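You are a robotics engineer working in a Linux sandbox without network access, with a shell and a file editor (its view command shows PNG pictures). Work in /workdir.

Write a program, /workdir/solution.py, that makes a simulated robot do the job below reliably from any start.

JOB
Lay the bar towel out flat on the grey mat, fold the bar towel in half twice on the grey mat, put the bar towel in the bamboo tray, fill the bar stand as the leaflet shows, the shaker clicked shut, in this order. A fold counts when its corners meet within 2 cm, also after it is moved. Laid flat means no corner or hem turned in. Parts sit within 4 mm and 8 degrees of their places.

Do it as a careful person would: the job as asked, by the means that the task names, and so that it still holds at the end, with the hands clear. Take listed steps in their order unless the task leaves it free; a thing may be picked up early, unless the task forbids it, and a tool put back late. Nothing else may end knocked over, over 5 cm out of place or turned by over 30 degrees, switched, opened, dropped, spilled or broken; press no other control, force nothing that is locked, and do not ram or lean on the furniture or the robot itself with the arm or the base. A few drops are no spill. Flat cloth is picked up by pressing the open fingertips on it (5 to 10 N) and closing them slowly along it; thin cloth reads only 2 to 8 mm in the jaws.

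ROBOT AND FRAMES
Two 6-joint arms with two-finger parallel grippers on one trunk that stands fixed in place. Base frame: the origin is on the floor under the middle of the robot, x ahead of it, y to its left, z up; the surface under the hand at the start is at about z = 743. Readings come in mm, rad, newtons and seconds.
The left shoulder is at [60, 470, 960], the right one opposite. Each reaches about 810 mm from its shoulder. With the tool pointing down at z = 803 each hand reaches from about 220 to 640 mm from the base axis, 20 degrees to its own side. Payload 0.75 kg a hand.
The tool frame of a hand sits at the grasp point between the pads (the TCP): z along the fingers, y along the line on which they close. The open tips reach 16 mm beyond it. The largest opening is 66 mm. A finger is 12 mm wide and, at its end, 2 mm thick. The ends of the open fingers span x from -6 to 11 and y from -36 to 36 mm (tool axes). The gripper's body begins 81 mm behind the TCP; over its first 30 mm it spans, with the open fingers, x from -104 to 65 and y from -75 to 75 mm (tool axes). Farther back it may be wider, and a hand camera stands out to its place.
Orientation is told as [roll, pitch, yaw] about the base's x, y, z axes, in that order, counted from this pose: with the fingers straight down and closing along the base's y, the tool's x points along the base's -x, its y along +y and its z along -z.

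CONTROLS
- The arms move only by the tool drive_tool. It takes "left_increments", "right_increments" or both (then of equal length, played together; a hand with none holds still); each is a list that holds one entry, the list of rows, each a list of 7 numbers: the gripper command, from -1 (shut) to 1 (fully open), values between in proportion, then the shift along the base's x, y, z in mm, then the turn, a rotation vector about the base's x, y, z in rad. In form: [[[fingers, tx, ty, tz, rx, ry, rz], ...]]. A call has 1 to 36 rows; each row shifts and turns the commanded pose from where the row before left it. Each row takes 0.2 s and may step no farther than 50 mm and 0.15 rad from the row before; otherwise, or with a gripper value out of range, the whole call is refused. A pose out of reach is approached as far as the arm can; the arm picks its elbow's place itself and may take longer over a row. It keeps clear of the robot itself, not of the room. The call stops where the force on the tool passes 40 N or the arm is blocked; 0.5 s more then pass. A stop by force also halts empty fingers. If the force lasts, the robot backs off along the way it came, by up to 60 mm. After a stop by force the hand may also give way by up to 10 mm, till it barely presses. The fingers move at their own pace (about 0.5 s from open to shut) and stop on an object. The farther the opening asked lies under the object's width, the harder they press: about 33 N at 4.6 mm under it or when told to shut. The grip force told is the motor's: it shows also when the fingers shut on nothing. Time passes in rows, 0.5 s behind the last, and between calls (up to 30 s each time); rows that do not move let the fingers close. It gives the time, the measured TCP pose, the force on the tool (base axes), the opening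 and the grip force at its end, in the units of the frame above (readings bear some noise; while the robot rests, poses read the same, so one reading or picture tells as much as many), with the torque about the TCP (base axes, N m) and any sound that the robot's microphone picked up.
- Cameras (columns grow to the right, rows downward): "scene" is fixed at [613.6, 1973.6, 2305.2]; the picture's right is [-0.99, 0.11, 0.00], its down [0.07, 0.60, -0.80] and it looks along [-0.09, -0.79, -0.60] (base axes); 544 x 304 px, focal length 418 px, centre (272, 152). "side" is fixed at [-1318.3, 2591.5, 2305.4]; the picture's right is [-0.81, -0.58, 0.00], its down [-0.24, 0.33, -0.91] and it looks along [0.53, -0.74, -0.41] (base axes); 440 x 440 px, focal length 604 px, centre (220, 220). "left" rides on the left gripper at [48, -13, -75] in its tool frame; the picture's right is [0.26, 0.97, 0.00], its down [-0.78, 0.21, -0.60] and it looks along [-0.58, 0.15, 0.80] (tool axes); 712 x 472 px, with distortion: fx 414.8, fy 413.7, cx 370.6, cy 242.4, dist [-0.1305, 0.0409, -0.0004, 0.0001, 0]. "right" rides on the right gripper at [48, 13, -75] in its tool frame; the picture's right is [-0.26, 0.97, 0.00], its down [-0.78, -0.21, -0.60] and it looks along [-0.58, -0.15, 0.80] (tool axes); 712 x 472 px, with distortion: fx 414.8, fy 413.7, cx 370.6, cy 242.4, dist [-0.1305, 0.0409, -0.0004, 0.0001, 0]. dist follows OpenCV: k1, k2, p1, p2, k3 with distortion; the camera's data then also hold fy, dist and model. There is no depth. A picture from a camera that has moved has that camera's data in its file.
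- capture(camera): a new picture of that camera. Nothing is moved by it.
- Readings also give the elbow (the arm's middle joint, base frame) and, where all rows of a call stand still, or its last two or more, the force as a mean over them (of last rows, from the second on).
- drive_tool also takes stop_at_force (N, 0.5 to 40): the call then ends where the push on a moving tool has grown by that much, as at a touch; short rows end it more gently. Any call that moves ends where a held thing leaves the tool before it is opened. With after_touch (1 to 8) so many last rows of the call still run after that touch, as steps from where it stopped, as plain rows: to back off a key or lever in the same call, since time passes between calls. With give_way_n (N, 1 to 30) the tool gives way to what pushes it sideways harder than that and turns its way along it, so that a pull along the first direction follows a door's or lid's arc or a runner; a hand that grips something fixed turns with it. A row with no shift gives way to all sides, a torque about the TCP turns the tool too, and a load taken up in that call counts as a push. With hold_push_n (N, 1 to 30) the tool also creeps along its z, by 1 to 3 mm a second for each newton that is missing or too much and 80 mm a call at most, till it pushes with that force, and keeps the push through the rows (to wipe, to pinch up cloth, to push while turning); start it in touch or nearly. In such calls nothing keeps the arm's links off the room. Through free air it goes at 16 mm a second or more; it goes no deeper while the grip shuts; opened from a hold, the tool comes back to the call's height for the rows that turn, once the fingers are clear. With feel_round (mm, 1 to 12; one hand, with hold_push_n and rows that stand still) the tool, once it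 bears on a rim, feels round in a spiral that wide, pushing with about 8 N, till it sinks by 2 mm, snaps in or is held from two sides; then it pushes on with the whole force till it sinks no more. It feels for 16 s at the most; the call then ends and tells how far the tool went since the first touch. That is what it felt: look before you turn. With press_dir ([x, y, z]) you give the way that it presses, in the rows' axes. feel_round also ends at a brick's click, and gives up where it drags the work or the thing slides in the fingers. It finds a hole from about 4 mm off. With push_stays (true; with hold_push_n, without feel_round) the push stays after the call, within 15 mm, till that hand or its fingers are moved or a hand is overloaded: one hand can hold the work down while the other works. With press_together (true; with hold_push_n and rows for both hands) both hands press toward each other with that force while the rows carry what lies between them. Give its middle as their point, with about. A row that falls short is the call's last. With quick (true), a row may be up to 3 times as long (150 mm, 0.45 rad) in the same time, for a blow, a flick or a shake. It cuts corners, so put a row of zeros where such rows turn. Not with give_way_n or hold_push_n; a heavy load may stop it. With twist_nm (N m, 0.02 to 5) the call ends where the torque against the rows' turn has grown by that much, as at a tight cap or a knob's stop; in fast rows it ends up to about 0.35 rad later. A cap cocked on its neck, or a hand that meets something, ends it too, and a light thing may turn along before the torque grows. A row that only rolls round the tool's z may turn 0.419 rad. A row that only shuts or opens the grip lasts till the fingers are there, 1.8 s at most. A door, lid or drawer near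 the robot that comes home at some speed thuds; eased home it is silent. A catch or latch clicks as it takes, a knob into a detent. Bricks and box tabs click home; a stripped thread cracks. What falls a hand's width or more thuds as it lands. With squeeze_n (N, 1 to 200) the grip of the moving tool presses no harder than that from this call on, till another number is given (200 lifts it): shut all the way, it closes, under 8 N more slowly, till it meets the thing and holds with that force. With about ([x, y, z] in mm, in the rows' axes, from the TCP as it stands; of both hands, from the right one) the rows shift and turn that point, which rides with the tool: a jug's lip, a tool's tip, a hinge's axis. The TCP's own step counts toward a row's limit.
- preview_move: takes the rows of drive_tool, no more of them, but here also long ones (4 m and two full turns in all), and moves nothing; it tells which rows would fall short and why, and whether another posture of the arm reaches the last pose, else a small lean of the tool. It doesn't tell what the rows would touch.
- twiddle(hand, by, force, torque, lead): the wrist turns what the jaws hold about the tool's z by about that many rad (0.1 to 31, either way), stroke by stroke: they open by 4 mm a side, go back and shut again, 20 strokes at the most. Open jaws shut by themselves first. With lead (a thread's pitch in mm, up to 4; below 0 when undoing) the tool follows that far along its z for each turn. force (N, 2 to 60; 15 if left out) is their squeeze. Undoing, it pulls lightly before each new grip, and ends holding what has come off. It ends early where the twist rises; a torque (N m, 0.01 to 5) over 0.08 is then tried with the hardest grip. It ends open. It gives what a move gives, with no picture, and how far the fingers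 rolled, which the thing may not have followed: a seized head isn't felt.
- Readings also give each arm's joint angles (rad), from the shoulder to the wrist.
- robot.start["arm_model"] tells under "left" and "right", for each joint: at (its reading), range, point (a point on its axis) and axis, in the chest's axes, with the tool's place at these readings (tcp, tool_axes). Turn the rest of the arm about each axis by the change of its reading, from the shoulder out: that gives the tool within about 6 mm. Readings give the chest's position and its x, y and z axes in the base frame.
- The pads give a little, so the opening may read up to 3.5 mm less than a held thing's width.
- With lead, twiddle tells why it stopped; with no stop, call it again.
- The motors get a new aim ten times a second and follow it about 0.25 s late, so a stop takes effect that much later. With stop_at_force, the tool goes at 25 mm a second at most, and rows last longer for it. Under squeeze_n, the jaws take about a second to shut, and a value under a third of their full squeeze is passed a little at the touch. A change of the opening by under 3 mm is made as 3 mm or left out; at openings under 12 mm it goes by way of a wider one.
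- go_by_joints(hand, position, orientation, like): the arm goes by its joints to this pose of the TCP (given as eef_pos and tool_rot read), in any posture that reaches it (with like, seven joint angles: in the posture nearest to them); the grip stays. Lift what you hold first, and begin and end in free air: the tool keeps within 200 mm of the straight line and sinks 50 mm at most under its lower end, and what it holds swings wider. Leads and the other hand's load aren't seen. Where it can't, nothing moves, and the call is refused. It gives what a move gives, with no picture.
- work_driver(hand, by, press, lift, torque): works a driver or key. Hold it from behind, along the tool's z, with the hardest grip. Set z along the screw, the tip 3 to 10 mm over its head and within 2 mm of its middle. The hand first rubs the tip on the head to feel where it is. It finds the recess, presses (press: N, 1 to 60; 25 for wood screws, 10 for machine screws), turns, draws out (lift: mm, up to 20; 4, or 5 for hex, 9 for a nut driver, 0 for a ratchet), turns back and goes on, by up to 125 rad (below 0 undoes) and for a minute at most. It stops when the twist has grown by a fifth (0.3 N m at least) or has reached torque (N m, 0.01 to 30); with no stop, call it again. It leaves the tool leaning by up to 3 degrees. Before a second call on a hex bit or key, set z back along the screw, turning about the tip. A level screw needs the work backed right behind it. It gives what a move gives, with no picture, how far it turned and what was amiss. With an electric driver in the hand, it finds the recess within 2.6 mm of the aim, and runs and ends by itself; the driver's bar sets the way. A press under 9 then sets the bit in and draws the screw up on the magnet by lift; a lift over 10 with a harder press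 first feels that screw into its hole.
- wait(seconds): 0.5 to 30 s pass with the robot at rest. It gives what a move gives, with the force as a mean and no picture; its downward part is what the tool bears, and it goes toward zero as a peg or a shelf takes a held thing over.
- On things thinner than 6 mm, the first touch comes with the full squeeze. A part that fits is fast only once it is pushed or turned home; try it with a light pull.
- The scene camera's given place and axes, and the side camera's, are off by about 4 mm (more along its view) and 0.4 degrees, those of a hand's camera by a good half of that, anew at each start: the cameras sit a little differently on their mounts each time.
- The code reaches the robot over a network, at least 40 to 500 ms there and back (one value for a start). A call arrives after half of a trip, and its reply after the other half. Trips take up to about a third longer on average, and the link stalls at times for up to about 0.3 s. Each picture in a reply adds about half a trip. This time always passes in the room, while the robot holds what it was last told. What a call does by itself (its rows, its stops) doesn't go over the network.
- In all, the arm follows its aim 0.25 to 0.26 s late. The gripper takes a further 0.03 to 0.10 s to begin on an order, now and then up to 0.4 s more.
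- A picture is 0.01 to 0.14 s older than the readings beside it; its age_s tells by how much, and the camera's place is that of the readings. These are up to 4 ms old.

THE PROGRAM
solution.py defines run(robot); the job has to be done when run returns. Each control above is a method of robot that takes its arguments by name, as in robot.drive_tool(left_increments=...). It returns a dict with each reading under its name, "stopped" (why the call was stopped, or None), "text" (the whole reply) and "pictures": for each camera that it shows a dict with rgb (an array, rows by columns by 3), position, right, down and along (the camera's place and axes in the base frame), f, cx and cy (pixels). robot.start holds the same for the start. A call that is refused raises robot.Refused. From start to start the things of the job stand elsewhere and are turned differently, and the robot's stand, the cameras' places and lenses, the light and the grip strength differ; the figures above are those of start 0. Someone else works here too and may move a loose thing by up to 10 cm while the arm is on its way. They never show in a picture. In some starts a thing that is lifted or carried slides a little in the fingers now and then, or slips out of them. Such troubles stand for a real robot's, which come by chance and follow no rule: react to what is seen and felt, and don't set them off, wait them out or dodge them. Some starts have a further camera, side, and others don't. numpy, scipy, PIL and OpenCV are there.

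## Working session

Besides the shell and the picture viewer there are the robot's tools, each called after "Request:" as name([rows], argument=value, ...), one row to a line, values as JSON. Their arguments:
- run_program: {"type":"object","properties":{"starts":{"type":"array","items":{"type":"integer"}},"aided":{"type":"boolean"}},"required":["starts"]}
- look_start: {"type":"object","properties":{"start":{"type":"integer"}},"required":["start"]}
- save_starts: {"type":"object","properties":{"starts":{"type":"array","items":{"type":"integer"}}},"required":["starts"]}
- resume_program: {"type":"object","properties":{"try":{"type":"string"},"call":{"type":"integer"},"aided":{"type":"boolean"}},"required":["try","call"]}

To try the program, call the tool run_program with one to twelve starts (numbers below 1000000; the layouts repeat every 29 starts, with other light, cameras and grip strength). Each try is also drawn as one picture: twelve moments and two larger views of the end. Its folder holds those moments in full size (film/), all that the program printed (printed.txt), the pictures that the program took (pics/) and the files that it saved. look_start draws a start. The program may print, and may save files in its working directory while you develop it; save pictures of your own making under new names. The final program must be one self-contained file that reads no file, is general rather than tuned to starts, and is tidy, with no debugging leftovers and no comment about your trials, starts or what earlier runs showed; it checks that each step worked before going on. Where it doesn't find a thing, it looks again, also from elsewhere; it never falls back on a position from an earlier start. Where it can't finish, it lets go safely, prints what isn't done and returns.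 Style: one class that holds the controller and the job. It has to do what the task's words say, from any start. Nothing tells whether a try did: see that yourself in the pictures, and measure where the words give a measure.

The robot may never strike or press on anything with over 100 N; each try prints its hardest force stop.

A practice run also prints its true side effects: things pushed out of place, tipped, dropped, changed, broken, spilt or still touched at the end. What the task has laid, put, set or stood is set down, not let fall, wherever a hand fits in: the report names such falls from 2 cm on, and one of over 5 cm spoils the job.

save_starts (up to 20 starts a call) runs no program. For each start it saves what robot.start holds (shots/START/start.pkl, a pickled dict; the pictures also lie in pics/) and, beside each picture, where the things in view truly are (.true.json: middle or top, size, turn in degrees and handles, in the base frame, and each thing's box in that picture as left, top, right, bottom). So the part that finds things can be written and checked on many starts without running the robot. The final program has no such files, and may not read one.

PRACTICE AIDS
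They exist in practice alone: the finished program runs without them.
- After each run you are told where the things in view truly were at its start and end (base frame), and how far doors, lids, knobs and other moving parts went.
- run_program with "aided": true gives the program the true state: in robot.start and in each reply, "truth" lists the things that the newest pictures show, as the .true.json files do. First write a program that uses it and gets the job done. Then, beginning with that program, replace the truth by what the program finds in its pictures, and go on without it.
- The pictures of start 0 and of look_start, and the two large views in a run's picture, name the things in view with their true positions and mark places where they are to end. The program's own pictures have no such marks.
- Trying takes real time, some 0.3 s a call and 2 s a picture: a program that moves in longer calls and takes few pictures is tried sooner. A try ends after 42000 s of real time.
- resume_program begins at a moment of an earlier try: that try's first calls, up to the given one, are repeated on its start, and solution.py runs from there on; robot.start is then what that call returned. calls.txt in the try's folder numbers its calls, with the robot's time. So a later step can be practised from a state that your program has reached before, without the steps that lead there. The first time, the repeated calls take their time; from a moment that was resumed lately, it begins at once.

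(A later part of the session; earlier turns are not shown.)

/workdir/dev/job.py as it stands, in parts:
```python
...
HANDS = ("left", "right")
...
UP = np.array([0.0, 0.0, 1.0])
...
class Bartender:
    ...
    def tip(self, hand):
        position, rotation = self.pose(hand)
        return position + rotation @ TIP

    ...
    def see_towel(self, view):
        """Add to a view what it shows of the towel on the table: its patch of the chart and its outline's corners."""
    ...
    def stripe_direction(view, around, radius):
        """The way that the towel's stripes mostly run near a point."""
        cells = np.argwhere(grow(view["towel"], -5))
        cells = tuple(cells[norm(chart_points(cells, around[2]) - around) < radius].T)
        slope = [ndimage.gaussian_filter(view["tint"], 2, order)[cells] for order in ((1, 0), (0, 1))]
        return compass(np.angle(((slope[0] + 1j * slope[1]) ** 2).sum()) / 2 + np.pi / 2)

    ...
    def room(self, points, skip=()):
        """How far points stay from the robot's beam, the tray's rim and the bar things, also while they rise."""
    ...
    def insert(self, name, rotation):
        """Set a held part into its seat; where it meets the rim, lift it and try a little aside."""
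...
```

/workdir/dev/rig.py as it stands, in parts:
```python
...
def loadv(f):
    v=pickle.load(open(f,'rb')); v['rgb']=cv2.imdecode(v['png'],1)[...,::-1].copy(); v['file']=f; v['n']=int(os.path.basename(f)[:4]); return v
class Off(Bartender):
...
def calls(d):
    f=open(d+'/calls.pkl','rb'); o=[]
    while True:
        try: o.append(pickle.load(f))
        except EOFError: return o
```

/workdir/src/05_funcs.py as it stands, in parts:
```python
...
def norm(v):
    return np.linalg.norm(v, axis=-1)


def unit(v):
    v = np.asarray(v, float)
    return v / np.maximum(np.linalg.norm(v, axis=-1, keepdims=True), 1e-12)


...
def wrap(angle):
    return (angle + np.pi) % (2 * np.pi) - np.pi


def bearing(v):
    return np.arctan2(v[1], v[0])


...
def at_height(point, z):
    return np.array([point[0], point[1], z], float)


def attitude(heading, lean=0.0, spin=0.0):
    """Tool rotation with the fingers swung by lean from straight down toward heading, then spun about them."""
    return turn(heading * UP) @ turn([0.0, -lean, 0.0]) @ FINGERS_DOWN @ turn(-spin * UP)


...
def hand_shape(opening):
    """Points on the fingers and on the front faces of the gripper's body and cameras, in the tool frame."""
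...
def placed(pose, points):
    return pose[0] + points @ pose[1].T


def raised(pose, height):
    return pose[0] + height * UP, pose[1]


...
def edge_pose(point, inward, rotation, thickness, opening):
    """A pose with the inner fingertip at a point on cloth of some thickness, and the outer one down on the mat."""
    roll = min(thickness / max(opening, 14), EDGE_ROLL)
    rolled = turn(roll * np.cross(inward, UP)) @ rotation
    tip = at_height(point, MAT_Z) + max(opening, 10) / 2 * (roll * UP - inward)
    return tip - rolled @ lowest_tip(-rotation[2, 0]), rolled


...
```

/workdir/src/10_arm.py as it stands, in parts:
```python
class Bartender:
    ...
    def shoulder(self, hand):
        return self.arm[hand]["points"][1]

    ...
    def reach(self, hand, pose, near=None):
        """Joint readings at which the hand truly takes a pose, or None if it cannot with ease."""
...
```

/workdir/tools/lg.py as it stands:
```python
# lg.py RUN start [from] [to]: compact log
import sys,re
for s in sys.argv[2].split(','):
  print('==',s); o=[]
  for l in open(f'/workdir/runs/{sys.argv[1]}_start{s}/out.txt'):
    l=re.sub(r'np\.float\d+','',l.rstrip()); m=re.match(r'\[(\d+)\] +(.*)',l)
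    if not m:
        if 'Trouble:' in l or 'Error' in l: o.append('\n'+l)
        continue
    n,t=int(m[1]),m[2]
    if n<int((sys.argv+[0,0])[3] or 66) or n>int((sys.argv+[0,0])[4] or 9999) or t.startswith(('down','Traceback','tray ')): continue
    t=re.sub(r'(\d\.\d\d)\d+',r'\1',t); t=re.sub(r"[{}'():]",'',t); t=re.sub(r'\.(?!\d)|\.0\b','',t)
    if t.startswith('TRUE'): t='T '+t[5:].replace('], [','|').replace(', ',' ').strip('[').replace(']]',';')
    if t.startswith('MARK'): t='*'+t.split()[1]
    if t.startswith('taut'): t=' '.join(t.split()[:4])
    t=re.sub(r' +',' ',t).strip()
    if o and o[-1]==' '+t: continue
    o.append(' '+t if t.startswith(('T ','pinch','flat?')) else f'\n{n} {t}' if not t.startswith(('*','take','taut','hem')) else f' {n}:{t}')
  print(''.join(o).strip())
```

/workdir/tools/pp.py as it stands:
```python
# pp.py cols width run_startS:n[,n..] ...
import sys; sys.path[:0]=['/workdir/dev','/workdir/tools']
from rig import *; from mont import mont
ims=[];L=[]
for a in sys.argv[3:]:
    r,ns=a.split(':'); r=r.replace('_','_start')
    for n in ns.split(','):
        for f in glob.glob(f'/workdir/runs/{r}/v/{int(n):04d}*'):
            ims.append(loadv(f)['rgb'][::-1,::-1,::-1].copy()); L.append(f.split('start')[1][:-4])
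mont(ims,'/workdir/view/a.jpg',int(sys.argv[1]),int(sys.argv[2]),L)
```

View /workdir/view/a.jpg

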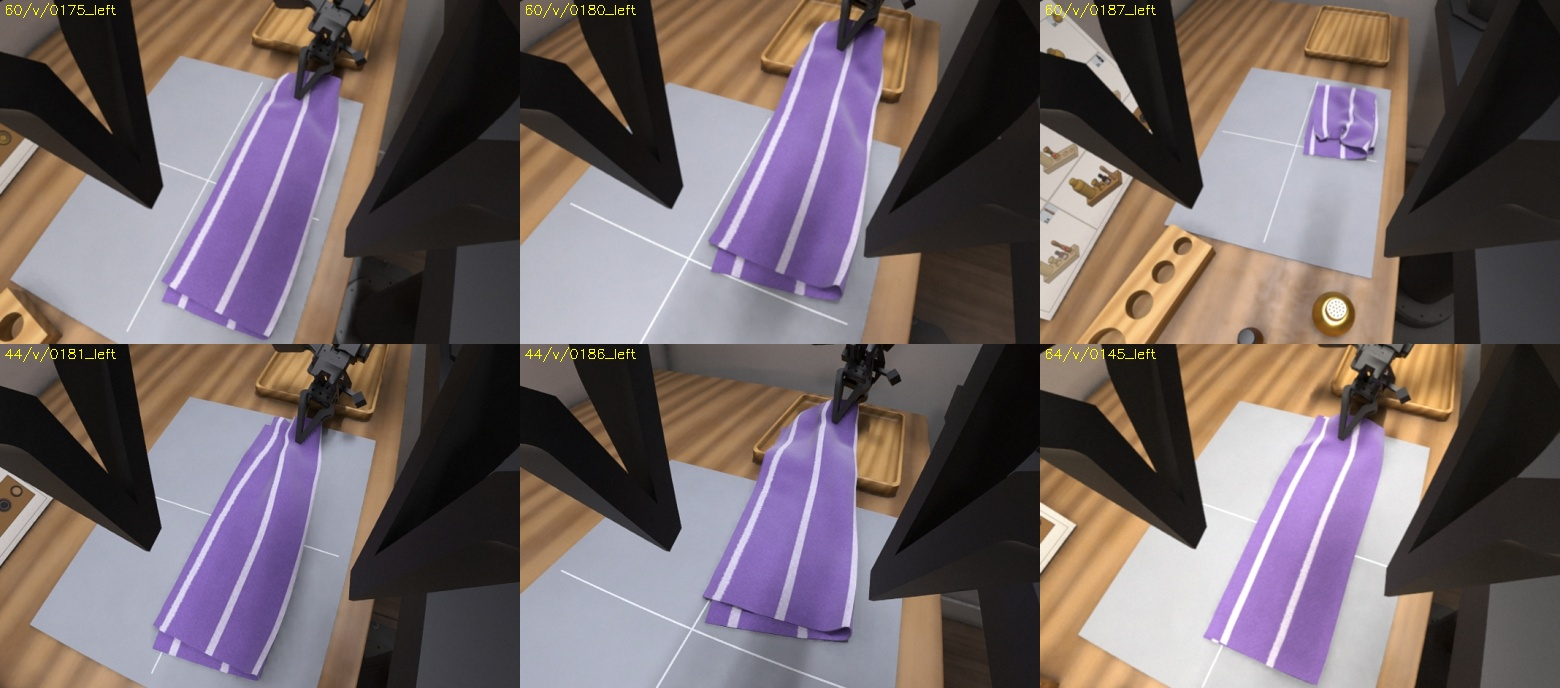

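```bash
cd /workdir && python3 tools/lg.py 068 63,69; cat tools/dryall.py; cat dev/dry.py
```

```text
== 63
67 RECT [147 241] 72 T 210 -458 -2|295 -407 9|225 -307 4|126 -432 -2; 0.17 829
72 any corner 0.31 pinch right 1.9
83 end len 371.73 score 0.82 95 T -66 -84 2|-47 -268 102|-60 -40 3|-26 54 1; 0.49 847 85:take left 0.84 pinch left 1.9 92:taut 368.45 372 False
97 flap 1 [1.3] T 35 -131 4|-189 -278 -2|-44 -3 1|-173 158 32; 0.61 788 97:*W 99:take right 0.85 pinch right 1.7 106:taut 336.46 340 False 109:*laid
112 RECT [262 368] 5 T -155 -161 1|120 -153 1|79 222 4|-185 177 10; 0.95 758 flat? [54, 81, 88, 83] 17 120:hem 1 left 16 pinch left 2.6 127:hem 1 right 16 pinch right 2 136:taut 335.99 340 False 139:*laid
142 RECT [268 365] 8 T 77 -207 2|-189 -174 8|-156 176 1|117 153 1; 0.96 755 flat? [80, 24, 85, 87] 14 150:hem 1 left 16
152 Trouble the left hand cannot get at the towel
161 RECT [268 367] 7 T 77 -207 2|-189 -174 8|-156 176 1|117 153 1; 0.96 755 flat? [81, 24, 86, 87] 14 169:hem 1 left 16
171 Trouble the left hand cannot get at the towel
180 RECT [267 366] 7 T 77 -207 2|-189 -174 8|-156 176 1|117 153 1; 0.96 755 flat? [80, 24, 87, 86] 14
193 any corner 0.84 pinch right 3.1
204 end len 400.66 score -0.12 40 T -57 -340 85|-117 -114 13|1 84 27|-95 -10 12; 0.35 839
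211 end len 390.52 score 0.85 95 T -87 -305 87|-97 -106 17|29 58 1|-63 -22 26; 0.42 838 213:take left 0.82 pinch left 1.9 220:taut 372.26 372 False
225 flap 1 [-2.9 -1.3] T -179 -258 6|2 -82 1|-167 177 37|47 14 1; 0.53 780 225:*W
225 Trouble the corner of the towels upper flap is hidden
235 RECT [198 365] 139 T -179 -258 6|2 -82 1|-171 179 15|47 14 1; 0.53 769
235 Trouble towel the towel does not lie flat
job.Trouble: the towel does not lie flat 241:*end
== 69
67 RECT [141 156] 53 T 220 -403 -2|302 -362 5|219 -273 -2|140 -398 -2; 0.18 812
72 any corner 0.79 pinch right 2.1
83 end len 374.16 score -0.13 40 T -53 -4 1|44 42 22|-110 -107 1|-57 -341 73; 0.36 837
90 end len 341.22 score 0.43 60 T -59 5 9|-97 7 3|22 -125 4|-81 -326 79; 0.39 833
90 Trouble the trailing towel does not end in an open corner
100 RECT [147 358] 91 T -58 4 9|-98 7 3|22 -125 4|-73 -334 4; 0.4 787
105 any corner 0.81 pinch right 3.3
116 end len 376.47 score 0.8 85 T 5 48 1|-56 -74 2|-49 -294 83|-145 -112 2; 0.41 861 118:take left 0.86 pinch left 1.8 125:taut 368.91 372 False
130 flap 1 [-2] T -173 162 26|-8 -39 17|-177 -201 10|8 -125 17; 0.53 776 130:*W
130 Trouble the corner of the towels upper flap is hidden
140 RECT [197 344] 153 T -167 164 1|-8 -39 17|-177 -201 11|8 -125 17; 0.53 765
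145 any corner 0.42 pinch right 0
150 Trouble the towel is not in the right hand
159 RECT [193 349] 152 T -167 164 1|-8 -39 16|-174 -202 11|7 -123 17; 0.53 766
164 any corner 0.31 pinch right 3
175 end len 310.45 score 0.31 45 T -30 -65 268|-106 27 69|-11 98 1|-83 31 17; 0.14 1015
175 Trouble the trailing towel does not end in an open corner
189 RECT [ 97 238] 42 T -63 -85 1|-107 23 13|-28 114 1|-78 40 10; 0.23 817
194 any corner 0.39 pinch right 2.7
205 end len 212.35 score -0 45 T -78 -109 36|-50 -167 29|-78 -327 91|-82 -203 27; 0.22 874
205 Trouble the trailing towel does not end in an open corner
215 RECT [112 334] 51 T -78 -109 36|-53 -167 29|-29 -350 8|-84 -204 26; 0.3 792
215 Trouble towel the towel does not lie flat
job.Trouble: the towel does not lie flat 221:*end
import sys; sys.path.insert(0,'/workdir/dev')
from dry import *
class D(Dry):
    def look(s,h): return {}
    def see_towel(s,v): return {'towel':np.zeros(CHART_SIZE)}
    def mark(s,n): pass
    def find_edge(s,hand,corner,along,inward,inset):
        s.look_at(hand,corner+inset/2*along,-SIDE[hand]*1.25,280); return corner+inset*along
    def measure_towel(s,v): pass
    def survey_strip(s,begin,length):
        s.S=dict(middle=begin+[0,length/2,0],axes=np.eye(3),size=np.array([135,length])); r=super().survey_strip(begin,length); s.S={}; return r
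    def check_fold(s,t,size,w=0): return {'points':s.tray[0][None]}|getattr(s,'S',{})
    def find_tray(s): pass
for m in MATS:
  for tr in ([-47,-380,0.1],[-82,-431,-0.1]):
    b=D(mat=m); b.tray=(at_height(b.mat[:2]+tr[:2],TRAY_Z),turn(tr[2]*UP)); P=b.towel_place()
    T=lambda mid,size: dict(middle=at_height(mid,CLOTH_Z),axes=np.eye(3),size=np.array(size,float))
    steps=[]
    for way in (1,-1):
      for ins in (16,52):
        def f(way=way,ins=ins):
            b.survey_mat()
            for h in HANDS: b.inset[h]=ins; b.take_side(h,T(P,[274,374]),(way,SIDE[h]),1,ins,26,2.,37)
            b.lay_out()
        steps.append(f)
    steps+=[b.survey_mat,lambda:b.fold_lengthwise(T(P,[274,374])),b.slide_to_middle,b.square_grip,b.fold_across,lambda:b.draw_into_tray(T([P[0]-55,b.mat[1]-110],[135,184]))]
    for tw in (0.1,1.3,0.7,2.0): steps.append(lambda tw=tw:b.trail('right',tw))
    def W(way):
        place=np.array([400,min(b.mat[1]-40,-50),CLOTH_Z]); b.take_edge('left',np.array([400,50,744.]),compass(-1.57+way*.6),compass(-1.57-way*.97),2.,37); b.tauten(place+310*UP,186)
        b.carry([b.pair(place+[-way*x,0,z],186) for x,z in ((70, 240), (-50, 120), (-130, 110), (-140, 280), (-140, 230), (20, 70), (120, 32))]); b.let_go(['right'])
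        for d in ([225,-272,0],[190,-305,0]): b.take_edge('right',at_height(b.tip('left'),744)+np.array(d)*[way,1,1]+[-way*30,0,0],compass(1.57+way*.6),compass(1.57+way*2.17),2.,37)
    steps+=[lambda:W(1),lambda:W(-1)]
    for i,f in enumerate(steps):
        try: f()
        except Trouble as e: print(m,i,e,[(x.name,x.lineno) for x in traceback.extract_tb(e.__traceback__)][2:])
print('ok')
from rig import *
class Dry(Off):
    def __init__(s,f='/workdir/runs/018_start0',mat=None):
        super().__init__(f); s.inset={}; s.stand=None; s.parts={}; s.now=dict(s.now,stopped=None); s.dice=np.random.default_rng(0)
        if mat: s.mat=at_height(mat,743)
        s.q={h:s.reach(h,s.resting_pose(h)) for h in HANDS}; s.rows=0
    def joints(s,h): return s.q[h]
    def gap(s,h): return max(3,s.opening[h])
    def force(s,h): return np.zeros(3)
    def say(s,*a): pass
    def follow(s,tracks,**o):
        for h,t in tracks.items():
            d=np.abs(np.diff(np.r_[[s.q[h]],t],axis=0)).max()
            if d>0.45: print('jump',h,round(d,2),s.pose(h)[0])
            s.q[h]=t[-1]
        s.rows+=len(t)
    def drive(s,steps,openings=None,**o):
        for h,t in steps.items():
            p,R=s.pose(h); q=s.reach(h,(p+t[:,:3].sum(0),R),s.q[h])
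            if q is None: print('edge',h,p+t[:,:3].sum(0))
            else: s.q[h]=q
            if openings and h in openings: s.opening[h]=np.broadcast_to(openings[h],len(t))[-1]
MATS=([456,-30],[456,20],[406,-80],[406,20])
```

```bash
cd /workdir && python3 tools/pp.py 3 520 068_63:111,112,114,141,142,146; grep down runs/068_start6[3456]/out.txt | cut -c1-200; sed -n '/^\(10[5-9]\|13[5-9]\) /p' runs/068_start63/moves.txt | cut -c1-220
```

```text
runs/068_start63/out.txt:[107] down 339.9 [-130.1  171.1    7. ] [-130.6 -168.8    7.6] [ 2.4 -2.8  3.9] [1.3 3.1 2.6]
runs/068_start63/out.txt:[137] down 339.92 [-130.1  169.4    7.4] [-130.4 -170.6    7.7] [ 1.7 -2.8  3.3] [1.8 3.8 2.5]
runs/068_start64/out.txt:[107] down 340.27 [-131.2  169.4    9.9] [-132.3 -170.8    5.3] [2.4 0.1 6.6] [1.9 1.  2.9]
runs/068_start65/out.txt:[107] down 339.82 [-131.4  166.7    5.8] [-135.  -173.1    8. ] [ 0.1 -1.6  2.1] [1.1 0.  1.6]
runs/068_start66/out.txt:[133] down 339.05 [-130.2  170.3    9.5] [-128.5 -168.7    8.2] [ 2.6 -0.4  4.2] [2.  1.3 5.1]
105 drive_tool {} t 176.0 real 9 ('l', 12, [471.7, 134.1, 1083.3], [-6.4, 4.4, -5.4], 1.9) ('r', 12, [472.9, -181.9, 1073.9], [-7.8, -4.3, -5.5], 1.5)  
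106 drive_tool {'stop_at_force': 18} t 177.7 real 4 ('l', 1, [474.2, 145.3, 1081.7], [-7.5, 4.7, -4.7], 1.9) ('r', 1, [476.9, -190.5, 1083.1], [8.3, 6.3, 4.3], 1.5)  
107 drive_tool {} t 184.0 real 17 ('l', 28, [307.4, 148.2, 767.0], [2.4, -2.8, 3.9], 1.9) ('r', 28, [306.5, -192.6, 769.4], [1.3, 3.1, 2.6], 1.5)  
108 drive_tool {} t 185.8 real 4 ('l', 2, [307.1, 148.1, 766.8], [-0.9, 1.8, 0.1], 19.7) ('r', 2, [303.5, -195.6, 766.0], [1.1, -0.7, 1.2], 19.6)  
109 drive_tool {} t 187.4 real 4 ('l', 5, [299.2, 156.7, 815.7], [-0.8, 0.2, -4.0], 65.6) ('r', 5, [297.2, -201.7, 821.8], [-1.5, -0.1, -3.0], 65.6)  
135 drive_tool {} t 225.5 real 8 ('l', 12, [466.6, 134.6, 1067.4], [-5.2, 4.3, -3.8], 1.9) ('r', 12, [477.7, -179.4, 1097.7], [-8.1, -3.8, -5.5], 2.0)  
136 drive_tool {'stop_at_force': 18} t 227.2 real 4 ('l', 1, [472.1, 145.8, 1085.0], [-6.8, 3.0, -5.1], 1.9) ('r', 1, [476.9, -189.5, 1083.2], [8.6, 6.8, 3.9], 2.0)  
137 drive_tool {} t 233.4 real 18 ('l', 28, [307.4, 146.5, 767.4], [1.7, -2.8, 3.3], 2.4) ('r', 28, [306.7, -194.3, 769.4], [1.8, 3.8, 2.5], 1.9)  
138 drive_tool {} t 235.1 real 4 ('l', 2, [306.2, 146.1, 766.7], [-0.3, 2.2, 0.0], 19.6) ('r', 2, [303.6, -196.4, 766.0], [-0.5, -0.1, 0.8], 19.9)  
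139 drive_tool {} t 236.7 real 4 ('l', 5, [299.2, 155.4, 816.7], [-1.4, -0.6, -2.9], 66.0) ('r', 5, [298.0, -202.5, 821.1], [0.5, -0.2, -2.8], 66.0)  
```

View /workdir/view/a.jpg

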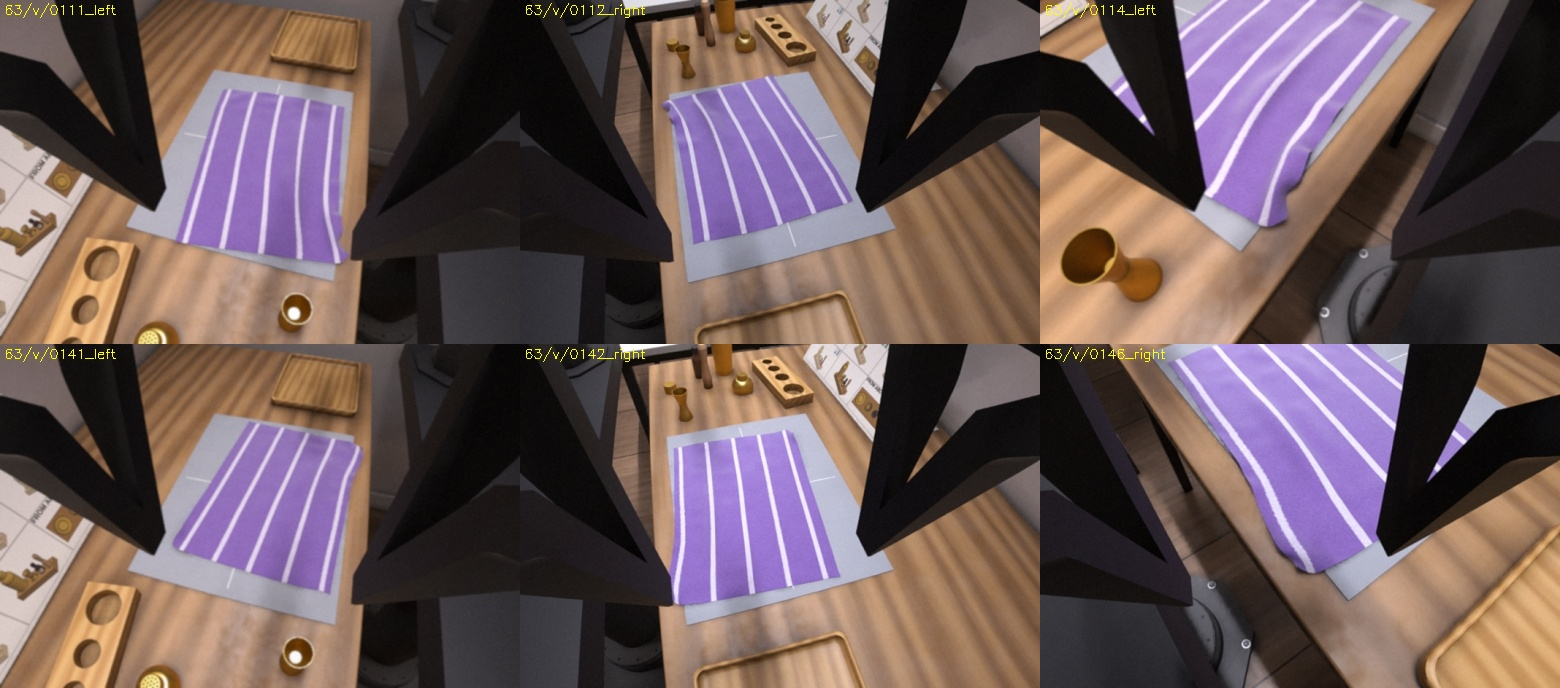

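```bash
cd /workdir && python3 tools/pp.py 4 390 068_69:83,90,130,142,144,175,193,205; sed -n '/^\(16[89]\|17[0-5]\) /p' runs/068_start69/moves.txt | cut -c1-300
```

```text
168 drive_tool {'hold_push_n': 5.5, 'press_dir': [0, 0, -1]} t 333.5 real 16 ('r', 12, [296.8, 87.0, 761.1], [-0.9, -6.3, 7.5], 3.0)  
169 drive_tool {} t 334.8 real 6 ('r', 2, [290.6, 79.7, 761.9], [4.1, 6.6, -1.8], 3.0)  
170 drive_tool {} t 340.4 real 24 ('r', 23, [287.5, 83.3, 1154.4], [0.2, -1.0, -1.2], 2.7)  
171 drive_tool {} t 342.4 real 7 ('r', 6, [405.0, 126.4, 1199.9], [2.6, 4.1, 4.9], 2.7)  
172 drive_tool {} t 347.6 real 18 ('r', 19, [419.1, -60.9, 1011.6], [1.9, 0.8, 1.2], 2.7) stopped in row 19 (right hand): the arm was blocked; the commanded pose is now the measured one 
173 drive_tool {} t 348.7 real 4 ('r', 15, [419.1, -61.0, 1011.6], [1.2, 1.6, 1.4], 2.7)  ['right hand out of reach, approached as far as the arm can: row 1 (row 1: joint 3 at its end (1 is at the shoulder); short by 18.0 mm and 0.0 rad)']
174 drive_tool {} t 350.9 real 8 ('l', 6, [356.4, 366.6, 1075.1], [-4.0, 1.8, -1.8], 65.4)  
```

View /workdir/view/a.jpg

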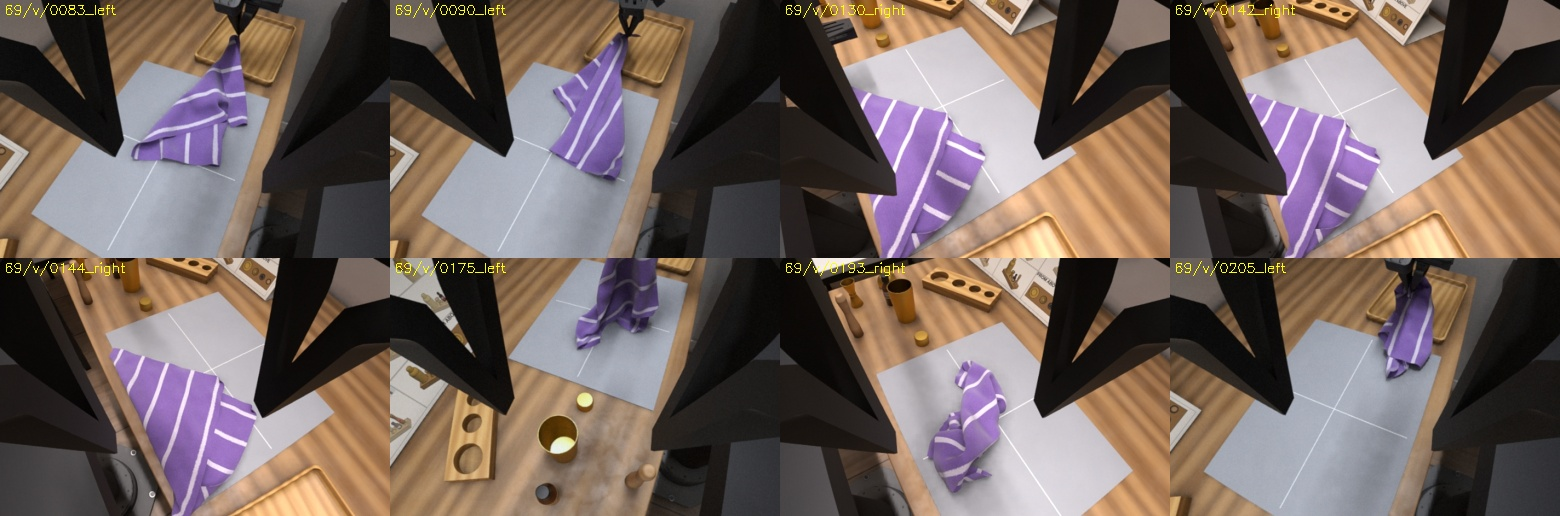

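```bash
cd /workdir && python3 - <<'E'
import sys; sys.path.insert(0,'dev')
from rig import *
np.set_printoptions(precision=2)
for n,name,k,o in calls('runs/068_start69'):
    if 168<=n<=173: print(n,o['right_joint angles'],o['right_tool_rot'],o['right_elbow'])
b=Off('runs/068_start69'); print(b.arm['right']['range'].T, b.arm['right']['at'])
E
grep -h -E 'flap -?1|end len|any corner' runs/06[78]_*/out.txt | wc -l; for d in runs/06[78]_*; do echo -n "${d#runs/}: "; grep -E 'flap -?1|end len|any corner|MARK flat|blocked|flat\?' $d/out.txt | sed -E 's/^\[[0-9]+\] //; s/any corner/A/; s/end len ([0-9]+)\S* score/E\1/; s/MARK flat.*/FLAT/; s/flat\? \[.*\]/f?/' | tr '\n' ';'; echo; done; grep -c -E 'blocked|out of reach' runs/06[078]_*/moves.txt | grep -v ':0'
```

```text
168 [1.147, 1.079, 0.0, 0.798, 0.073, 1.133, 2.731] [-0.013, 0.147, -1.612] [180.2, -203.1, 1049.0]
169 [1.15, 1.077, 0.0, 0.796, 0.073, 1.183, 2.731] [-0.031, 0.105, -1.609] [178.9, -203.1, 1050.1]
170 [1.18, 0.705, 0.0, 0.262, 0.002, 1.583, -0.23] [-0.15, -0.576, 1.454] [151.0, -247.9, 1149.8]
171 [1.047, 0.885, 0.0, 0.033, 0.002, 1.096, -0.384] [-0.665, -0.993, 1.799] [194.9, -236.1, 1103.8]
172 [0.848, 1.023, 0.0, 0.038, 0.009, 2.103, -0.565] [0.019, 0.016, 1.417] [249.8, -255.1, 1065.0]
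173 [0.848, 1.023, 0.0, 0.038, 0.007, 2.103, -0.565] [0.019, 0.016, 1.417] [249.8, -255.1, 1065.0]
[[-3.05 -1.82  0.03 -3.05 -1.83 -3.05]
 [ 3.05  1.22  3.11  3.05  2.2   3.05]] [1.04 0.16 1.26 0.   1.73 1.04]
95
067_start29: A 0.85;E396 0.84;flap 1 [ 1.3 -1.3];f? 9.0;FLAT;
067_start30: A 0.79;E395 0.89;flap 1 [ 1.1 -1.3];f? 5.0;FLAT;
067_start32: A 0.8;E384 0.82;flap 1 [ 1.3 -1.6];f? 3.0;FLAT;
067_start33: A 0.85;E386 0.85;flap 1 [ 1.2 -1.1];f? 10.0;FLAT;
067_start37: A 0.49;E218 0.77;A 0.76;E406 0.81;flap 1 [ 1.3 -1.2];f? 58.0;A 0.72;E377 0.83;flap 1 [-0.7 -1.3];
067_start39: A 0.82;E385 -0.38;E388 0.7;flap 1 [ 1.  -2.1];f? 36.0;f? 14.0;f? 25.0;
067_start41: A 0.73;E275 0.63;A 0.54;E331 -0.2;A -0.1;E305 0.85;A 0.76;E411 0.79;flap -1 [ 1.2 -1.3 -6.  -6.2 -3.7];
067_start42: A 0.85;E384 0.85;flap 1 [-1.2];A 0.78;E338 0.28;A 0.37;A -0.15;
067_start43: A 0.64;E334 -0.19;A -0.07;E337 0.76;A 0.77;E412 0.86;flap -1 [ 1.  -1.1 -5.6 -1.1];f? 6.0;FLAT;
067_start44: A 0.84;E416 0.86;flap 1 [ 1.  -1.2];f? 24.0;f? 8.0;FLAT;
068_start45: A 0.8;E365 0.76 55;E384 0.85 95;flap 1 [ 0.9 -1.1];f? 6.0;FLAT;
068_start46: A 0.8;E384 0.77 95;flap 1 [ 0.9 -1. ];f? 4.0;FLAT;
068_start47: A 0.78;E404 0.82 95;flap 1 [ 1.2 -3.2];f? 12.0;FLAT;
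068_start48: A 0.76;E382 0.91 90;flap 1 [ 1.2 -1.2];f? 3.0;FLAT;
068_start60: A 0.84;E403 0.84 95;flap 1 [ 1.3 -3.2];f? 16.0;f? 5.0;FLAT;
068_start63: A 0.31;E371 0.82 95;flap 1 [1.3];f? 17.0;f? 14.0;f? 14.0;f? 14.0;A 0.84;E400 -0.12 40;E390 0.85 95;flap 1 [-2.9 -1.3];
068_start64: A 0.84;E401 0.84 95;flap 1 [ 1.3 -1.3];f? 6.0;FLAT;
068_start65: A 0.8;E414 0.87 95;flap 1 [ 0.9 -1.2];f? 7.0;FLAT;
068_start66: A 0.51;E246 0.81 95;A 0.79;E395 0.84 95;flap 1 [ 1. -3.];f? 2.0;FLAT;
068_start69: A 0.79;E374 -0.13 40;E341 0.43 60;A 0.81;E376 0.8 85;flap 1 [-2.];A 0.42;A 0.31;E310 0.31 45;A 0.39;E212 -0.0 45;
runs/060_start31/moves.txt:2
runs/060_start34/moves.txt:6
runs/060_start35/moves.txt:7
runs/060_start36/moves.txt:13
runs/060_start38/moves.txt:10
runs/060_start40/moves.txt:27
runs/067_start33/moves.txt:1
runs/067_start37/moves.txt:4
runs/067_start39/moves.txt:1
runs/067_start41/moves.txt:3
runs/067_start42/moves.txt:1
runs/067_start43/moves.txt:2
runs/068_start63/moves.txt:2
runs/068_start66/moves.txt:1
runs/068_start69/moves.txt:9
```

```bash
cd /workdir && python3 - <<'E'
import sys; sys.path.insert(0,'dev')
from rig import *
np.set_printoptions(precision=2)
for d in sorted(glob.glob('runs/06[78]_*')):
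    L={int(l.split()[0]):l for l in open(d+'/moves.txt')}
    for n,name,k,o in calls(d):
        l=L.get(n,'')
        if re.search('blocked|out of reach',l):
            hs=[h for h in HANDS if h+'_increments' in k]
            print(d[5:],n,*[(h[0],len(k[h+'_increments'][0]),np.round(o[h+'_eef_pos']).tolist(),o[h+'_joint angles'][3]) for h in hs],'BLOCKED' if 'blocked' in l else '',re.findall(r'\((row.*?rad)',l)[:1])
E
cat src/20_calib.py | sed -n 1,60p
```

```text
067_start33 140 ('l', 15, [397.0, -19.0, 892.0], 1.716)  ["row 12: the arm can't take that pose from this posture; short by 6.0 mm and 0.035 rad"]
067_start37 79 ('r', 22, [550.0, -456.0, 1144.0], 0.216)  ['row 22: the arm is stretched; short by 14.0 mm and 0.087 rad']
067_start37 86 ('l', 5, [345.0, 102.0, 1101.0], 0.469)  ['row 2: joint 5 at its end (1 is at the shoulder); short by 7.0 mm and 0.0 rad']
067_start37 167 ('l', 5, [478.0, 158.0, 1112.0], 0.295)  ['row 3: the arm is stretched; short by 8.0 mm and 0.0 rad']
067_start37 192 ('r', 3, [447.0, 28.0, 1136.0], 0.22)  ['row 3: the arm is stretched; short by 20.0 mm and 0.14 rad']
067_start39 146 ('l', 2, [306.0, 116.0, 767.0], 1.899) ('r', 2, [305.0, -203.0, 773.0], 2.21)  ["row 1: the arm can't take that pose from this posture; short by 0.0 mm and 0.052 rad"]
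067_start41 86 ('l', 5, [309.0, 88.0, 1126.0], 0.469)  ['row 4: joint 5 at its end (1 is at the shoulder); short by 15.0 mm and 0.0 rad']
067_start41 113 ('l', 5, [308.0, 88.0, 1126.0], 0.469)  ['row 4: joint 5 at its end (1 is at the shoulder); short by 15.0 mm and 0.0 rad']
067_start41 141 ('l', 5, [308.0, 88.0, 1122.0], 0.492)  ['row 4: joint 5 at its end (1 is at the shoulder); short by 14.0 mm and 0.0 rad']
067_start42 136 ('l', 5, [338.0, 91.0, 1110.0], 0.412)  ['row 3: joint 5 at its end (1 is at the shoulder); short by 14.0 mm and 0.0 rad']
067_start43 87 ('l', 5, [339.0, 77.0, 1117.0], 0.325)  ['row 3: joint 5 at its end (1 is at the shoulder); short by 11.0 mm and 0.0 rad']
067_start43 114 ('l', 5, [337.0, 78.0, 1120.0], 0.333)  ['row 3: joint 5 at its end (1 is at the shoulder); short by 7.0 mm and 0.0 rad']
068_start63 154 ('l', 5, [528.0, 170.0, 953.0], 0.225)  ['row 3: the arm is stretched; short by 13.0 mm and 0.0 rad']
068_start63 173 ('l', 5, [527.0, 173.0, 959.0], 0.241)  ['row 3: the arm is stretched; short by 8.0 mm and 0.0 rad']
068_start66 85 ('l', 5, [340.0, 101.0, 1103.0], 0.475)  ['row 2: joint 5 at its end (1 is at the shoulder); short by 8.0 mm and 0.0 rad']
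068_start69 92 ('l', 5, [335.0, 89.0, 1117.0], 0.396)  ['row 3: joint 5 at its end (1 is at the shoulder); short by 9.0 mm and 0.0 rad']
068_start69 172 ('r', 19, [419.0, -61.0, 1012.0], 0.038) BLOCKED []
068_start69 173 ('r', 15, [419.0, -61.0, 1012.0], 0.038)  ['row 1: joint 3 at its end (1 is at the shoulder); short by 18.0 mm and 0.0 rad']
068_start69 181 ('r', 18, [416.0, -51.0, 1017.0], 0.038) BLOCKED []
068_start69 182 ('r', 15, [416.0, -51.0, 1017.0], 0.037)  ['row 1: joint 3 at its end (1 is at the shoulder); short by 20.0 mm and 0.0 rad']
068_start69 183 ('r', 7, [416.0, -51.0, 1017.0], 0.037)  ['row 1: joint 3 at its end (1 is at the shoulder); short by 17.0 mm and 0.017 rad']
068_start69 185 ('r', 5, [416.0, -50.0, 1008.0], 0.08)  ['row 1: the arm is stretched; short by 6.0 mm and 0.0 rad']
068_start69 186 ('r', 14, [507.0, -225.0, 1088.0], 0.065) BLOCKED []
068_start69 207 ('l', 5, [337.0, 88.0, 1114.0], 0.372)  ['row 3: joint 5 at its end (1 is at the shoulder); short by 9.0 mm and 0.0 rad']

    # ------------------------------------------------------------------ cameras and calibration

    def look(self, hand):
        """A picture from a hand's camera, with the camera's corrected place."""
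        view = dict(self.robot.capture(camera=hand)["pictures"][hand])
        view.update(hand=hand, joints=self.joints(hand), gap=self.gap(hand))
        view["torque"] = self.weight_torque(hand, view["joints"])
        return self.place_view(view)

    def place_view(self, view, error=None):
        position, rotation = view["tool"] = self.true_pose(view["hand"], view["joints"], error, view["torque"])
        eye, axes = self.mount[view["hand"]]
        view.update(eye=position + rotation @ eye, axes=rotation @ axes)
        return view

    def viewing_pose(self, hand, target, rotation, distance, row=-0.15):
        """The pose in which a camera has the target before it; row shifts the target down the picture."""
        eye, axes = self.mount[hand]
        return target - rotation @ (eye + axes @ unit([0.0, row, 1.0]) * distance), rotation

    @staticmethod
    def crests(strength, normals, where):
        """Sub-pixel places and normals of the pixels at which strength peaks across its normal."""
        rows, columns = np.nonzero(where)
        pixels, normal, middle = np.c_[columns, rows].astype(float), normals[where], strength[where]
        before, after = sample(strength, pixels - normal), sample(strength, pixels + normal)
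        peak = (middle > before) & (middle >= after)
        pixels += normal * (0.5 * (before - after) / (before + after - 2 * middle - 1e-6))[:, None]
        return pixels[peak], normal[peak]

    def mat_marks(self, view):
        """Pixels and normals of the mat's border (normal toward the wood) and of its white cross."""
        image = cv2.GaussianBlur(view["rgb"].astype(np.float32), (0, 0), 1.2)
        light = image.mean(2)
        orange = image[..., 0] - image[..., 2]
        warmth = orange / (3 * light + 15)
        grey = ((warmth < 0.075) & (light > 90) & (image[..., 1] > 0.93 * light)).astype(np.float32)

        slope = np.dstack([cv2.Sobel(orange, -1, 1, 0), cv2.Sobel(orange, -1, 0, 1)]) / 8
        border, out = self.crests(norm(slope), unit(slope), norm(slope) > 5)
        keep = ((sample(grey, border - 4 * out) > 0.9) & (sample(grey, border - 9 * out) > 0.9)
                & (sample(warmth, border + 4 * out) > 0.1) & (sample(light, border + 4 * out) > 65))
        border, out = border[keep], out[keep]

        xx, yy, xy = (cv2.Sobel(light, -1, *order) / 4 for order in ((2, 0), (0, 2), (1, 1)))
        ridge = np.hypot((xx - yy) / 2, xy) - (xx + yy) / 2
        cross, over = self.crests(ridge, compass(0.5 * np.arctan2(-2 * xy, yy - xx))[..., :2], (ridge > 1) & (grey > 0))
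        keep = np.ones(len(cross), bool)
        for step in (7, 11):
            beside = np.array([cross - step * over, cross + step * over])
            shade = sample(light, beside)
            keep &= (sample(light, cross) > shade.max(0) + 5) & (np.ptp(shade, axis=0) < 10)
            keep &= sample(grey, beside).min(0) > 0.9
        pixels, normals = np.r_[border, cross[keep]], np.r_[out, over[keep]]
        inside = np.flatnonzero(in_picture(view, pixels, 7))[::5]
        return pixels[inside], normals[inside], inside < len(border)

    def mat_lines(self, view):
        """For each mark: its ray, the mat axis across its line, the line's offset, and its place on the table."""
```

```bash
cd /workdir && grep -h -B8 -A1 -E 'flap 1 \[-' runs/067_start37/out.txt runs/067_start42/out.txt | grep -E 'flap|TRUE|end len' | cut -c1-150; python3 tools/pp.py 4 390 067_37:$(grep -E 'end len|flap' runs/067_start37/out.txt | tail -2 | sed -E 's/\[([0-9]+).*/\1/' | paste -sd,) 067_42:83,97 068_63:211,225 068_69:116,130
```

```text
[179]    TRUE [[-49, 11, 13], [-12, 93, 1], [-73, -80, 16], [-22, -300, 29]] 0.5 789.0 
[197] end len 377.83 score 0.83
[197]    TRUE [[-116, -95, 1], [-54, -327, 88], [-21, 1, 2], [-8, 63, 2]] 0.39 845.0 
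[211] flap 1 [-0.7 -1.3]
[211]    TRUE [[23, -99, 4], [-148, -245, -2], [82, 24, 1], [-133, 163, 37]] 0.56 780.0 
[75]    TRUE [[209, -428, -2], [311, -407, 19], [323, -332, -2], [102, -403, -2]] 0.22 797.0 
[92] end len 384.1 score 0.85
[92]    TRUE [[-96, -55, 1], [32, 5, 6], [-49, -158, 5], [-64, -385, 93]] 0.4 841.0 
[106] flap 1 [-1.2]
[106]    TRUE [[79, -10, 1], [-139, 127, 48], [-116, -39, 7], [-159, -273, 21]] 0.54 796.0 
```

View /workdir/view/a.jpg

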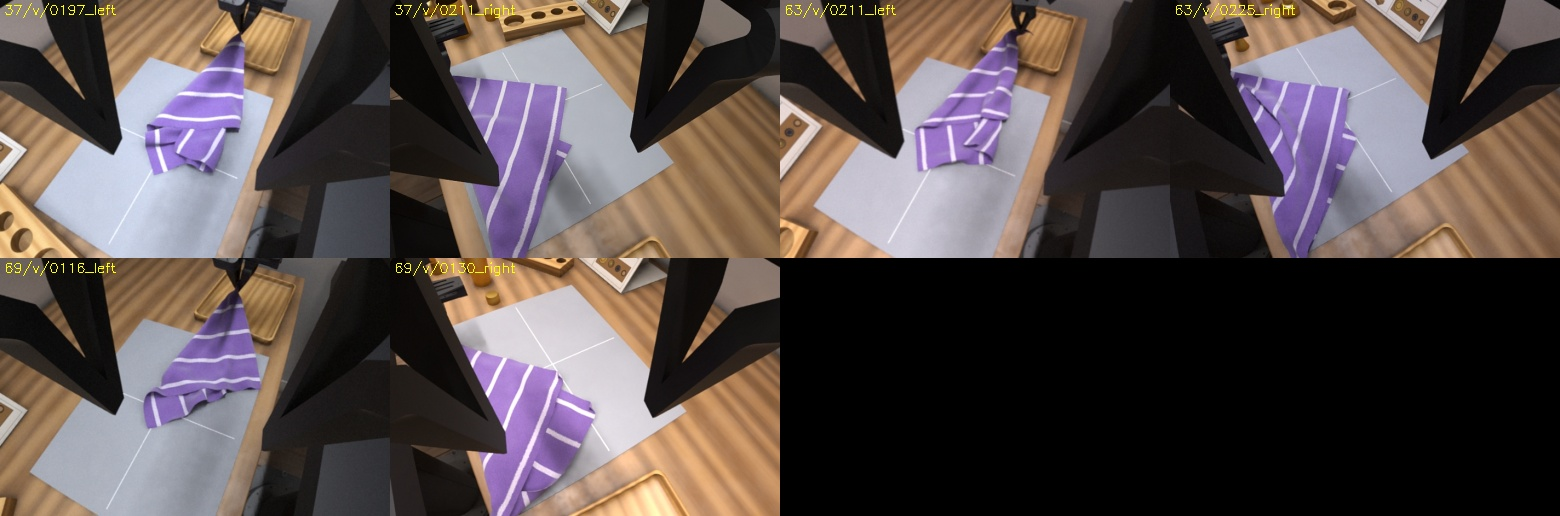

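```bash
cd /workdir && cat > tools/ways.py <<'E'
import sys; sys.path.insert(0,'/workdir/dev')
from rig import *
for d in sorted(sum((glob.glob('/workdir/runs/'+g) for g in sys.argv[1:]),[])):
    b=Off(d); L=open(d+'/out.txt').read().split('\n'); C={n:o for n,_,_,o in calls(d)}
    e=None
    for l in L:
        m=re.match(r'\[(\d+)\] (end len|flap) (\S+)',l)
        if not m: continue
        n=int(m[1])
        if m[2]=='end len': e=n; continue
        try:
            way=int(m[3]); v=b.see_towel(loadv(glob.glob(f'{d}/v/{e:04d}*')[0])); w=b.see_towel(loadv(glob.glob(f'{d}/v/{n:04d}*')[0]))
        except Exception: continue
        b.now=C[e-1]; held=at_height(b.tip('right'),744); end=max(v['corners'],key=lambda c:c['point'][1]+25*c['score'])
        ax=bearing(held-end['point']); A=lambda s,ax:int(np.degrees(wrap(2*(bearing(s)-ax))/2))
        a=[A(b.stripe_direction(v,end['point']+t*(held-end['point']),30),ax) for t in (0.15,0.3,0.45,0.6,0.75)]
        b.now=C[n-1]; h=at_height(b.tip('left'),744)
        o=A(b.stripe_direction(w,h+[way*90,-200,0],40),-np.pi/2)
        print(d[14:],n,way,np.array(a)*way,'W',o*way,'OK' if o*way>0 else 'WRONG')
E
python3 tools/ways.py '04[79]_*' '06[078]_*'
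```

```text
047_start0 94 1 [32 38 30 31 23] W 31 OK
047_start0 227 -1 [31 34 30 26 27] W 33 OK
047_start1 203 1 [33 28 28 33 34] W 29 OK
047_start15 94 1 [35 36 35 33 30] W 24 OK
047_start17 101 1 [-6 36 54 33 27] W 31 OK
047_start4 94 1 [28 32 36 35 31] W 26 OK
047_start5 121 -1 [12 38 42 36 42] W 27 OK
047_start7 94 1 [37 36 34 35 30] W 27 OK
047_start8 121 1 [23 31 36 37 37] W 19 OK
049_start0 96 1 [36 35 34 32 28] W 28 OK
049_start1 96 1 [40 37 32 29 27] W 27 OK
049_start10 105 1 [ 0 32 26 35 21] W 30 OK
049_start13 104 1 [ 41  29 -83 -71 -82] W 26 OK
049_start4 96 1 [34 34 34 33 28] W 24 OK
049_start8 130 1 [ 29 -42  80  77  77] W -38 WRONG
049_start8 185 1 [35 28 28 35 19] W 32 OK
060_start31 110 -1 [-39 -31 -32 -28 -25] W -35 WRONG
060_start31 156 -1 [ 21  -9 -11 -10  -9] W 34 OK
060_start31 286 -1 [36 39 34 35 25] W 26 OK
060_start31 503 1 [44 43 42 42 38] W 32 OK
060_start31 612 -1 [33 31 40 37 24] W 30 OK
060_start31 745 1 [45 33 28 33 29] W 39 OK
060_start31 985 -1 [31 26 32 35 29] W 35 OK
060_start34 123 1 [34 32 36 29 29] W 32 OK
060_start34 217 1 [26 25 22 27 15] W 18 OK
060_start34 446 -1 [32 35 34 33 26] W 26 OK
060_start34 523 1 [36 34 30 21 32] W 32 OK
060_start35 96 1 [42 31 28 33 28] W 28 OK
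060_start35 227 1 [53 36 40 32 25] W 32 OK
060_start35 478 -1 [40 37 34 34 20] W 33 OK
060_start35 548 -1 [39 38 43 35 33] W 36 OK
060_start35 740 1 [ 28  -5 -17 -13  -9] W -19 WRONG
060_start35 822 1 [-46 -44 -73  89  77] W -37 WRONG
060_start35 870 -1 [ 64 -58 -61 -56 -55] W -38 WRONG
060_start35 916 -1 [38 52 44 46 29] W 23 OK
060_start36 96 1 [36 41 37 36 33] W 28 OK
060_start36 410 -1 [ -3 -16 -63 -62 -66] W 82 OK
060_start36 511 -1 [39 39 28 23 15] W 38 OK
060_start36 825 1 [40 39 38 39 34] W 22 OK
060_start36 965 -1 [29 31 29 31 29] W 20 OK
060_start36 1169 -1 [34 36 26 31 31] W 26 OK
060_start36 1393 -1 [42 50 50 55 41] W 31 OK
060_start38 96 1 [41 34 30 31 29] W 25 OK
060_start38 273 -1 [39 36 31 30 32] W 32 OK
060_start38 395 -1 [33 35 29 28 26] W 31 OK
060_start38 649 -1 [39 38 32 25 19] W 34 OK
060_start38 826 -1 [25 36 35 30 25] W 25 OK
060_start38 926 -1 [27 26 33 33 31] W 32 OK
060_start40 96 -1 [-19 -25 -26 -25 -15] W -29 WRONG
060_start40 149 1 [41 36 36 30 32] W 19 OK
060_start40 657 -1 [34 35 27 30 24] W 35 OK
060_start40 1316 -1 [31 30 29 27 20] W 35 OK
067_start29 98 1 [33 34 35 30 29] W 25 OK
067_start30 98 1 [36 35 33 31 29] W 26 OK
067_start32 98 1 [33 31 26 23 27] W 27 OK
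067_start33 107 1 [32 37 32 27 28] W 30 OK
067_start37 125 1 [37 34 28 33 32] W 30 OK
067_start37 211 1 [ 42  -2 -60 -61 -57] W -39 WRONG
067_start39 105 1 [26 31 31 37 20] W 29 OK
067_start41 181 -1 [ 19 -20 -20 -17 -16] W -1 WRONG
067_start42 106 1 [ 42 -34 -49 -51 -51] W -36 WRONG
067_start43 153 -1 [36 36 37  7 23] W 29 OK
067_start44 98 1 [38 36 34 32 31] W 29 OK
068_start45 104 1 [36 36 37 36 34] W 31 OK
068_start46 97 1 [41 33 29 31 28] W 31 OK
068_start47 97 1 [38 35 34 33 31] W 28 OK
068_start48 97 1 [33 37 30 21 21] W 31 OK
068_start60 97 1 [35 35 34 32 28] W 26 OK
068_start63 97 1 [39 38 82 76  6] W 32 OK
068_start63 225 1 [ 44  47 -47 -45 -57] W -36 WRONG
068_start64 97 1 [34 35 33 34 30] W 26 OK
068_start65 97 1 [35 35 30 21 27] W 31 OK
068_start66 123 1 [41 42 22 28 12] W 31 OK
068_start69 130 1 [ 49 -45 -57 -56 -44] W -44 WRONG
```

```bash
cd /workdir && cp -r src src_068 && python3 - <<'E'
import sys; sys.path.insert(0,'dev')
from rig import *
b=Off('runs/068_start63'); print(b.mat,b.stand,b.parts)
c=b.mat+[117,153,1]; along=unit([-40,-360,0]); inward=unit([-273,23,0])
for ins in (16,52):
  p=c+ins*along+26*inward
  for skew in (0,0.15,0.3):
    o=[]
    for lean in np.arange(0,0.95,0.1):
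        path=[edge_pose(p,inward,attitude(bearing(along)+skew,lean),2.,w) for w in (37,0)]
        ok=[b.reach('left',raised(q,r)) is not None for q in path for r in (-10,70)]
        o.append((int(sum(ok)),int(b.room(placed(path[0],hand_shape(27)))),int(norm(placed(path[1],-200*UP)-b.shoulder('left')))))
    print(ins,skew,o)
E
```

```text
[455.3 -31.8 743. ] [605.6 331.7 770.1   1.7] {'tin': array([469. , 447.7, 740. ]), 'dome': array([500.3, 333.8, 740. ]), 'bottle': array([396.9, 444.9, 740. ]), 'jigger': array([337.8, 253.3, 740. ]), 'cap': array([310.4, 387.8, 740. ]), 'muddler': array([412. , 377.7, 740. ])}
16 0 [(0, 59, 637), (0, 52, 628), (0, 45, 619), (0, 38, 610), (0, 30, 601), (2, 21, 593), (2, 13, 586), (2, 9, 579), (2, 7, 574), (2, 6, 570)]
16 0.15 [(0, 59, 638), (0, 53, 626), (0, 46, 615), (0, 38, 603), (2, 30, 591), (2, 21, 580), (4, 12, 570), (4, 7, 561), (4, 5, 553), (4, 4, 547)]
16 0.3 [(0, 60, 638), (0, 54, 624), (0, 47, 611), (1, 39, 596), (3, 30, 582), (4, 21, 568), (4, 12, 555), (4, 4, 544), (4, 5, 534), (4, 5, 525)]
52 0 [(0, 70, 655), (0, 64, 645), (0, 59, 636), (0, 55, 625), (0, 50, 616), (0, 44, 606), (0, 40, 598), (2, 39, 591), (2, 38, 585), (2, 37, 580)]
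52 0.15 [(0, 73, 656), (0, 69, 644), (0, 63, 632), (0, 56, 618), (0, 52, 606), (2, 46, 594), (2, 42, 583), (2, 40, 573), (2, 38, 564), (2, 36, 557)]
52 0.3 [(0, 76, 656), (0, 70, 642), (0, 64, 628), (0, 57, 612), (1, 51, 597), (2, 46, 583), (4, 41, 569), (4, 38, 557), (4, 35, 546), (4, 34, 537)]
```

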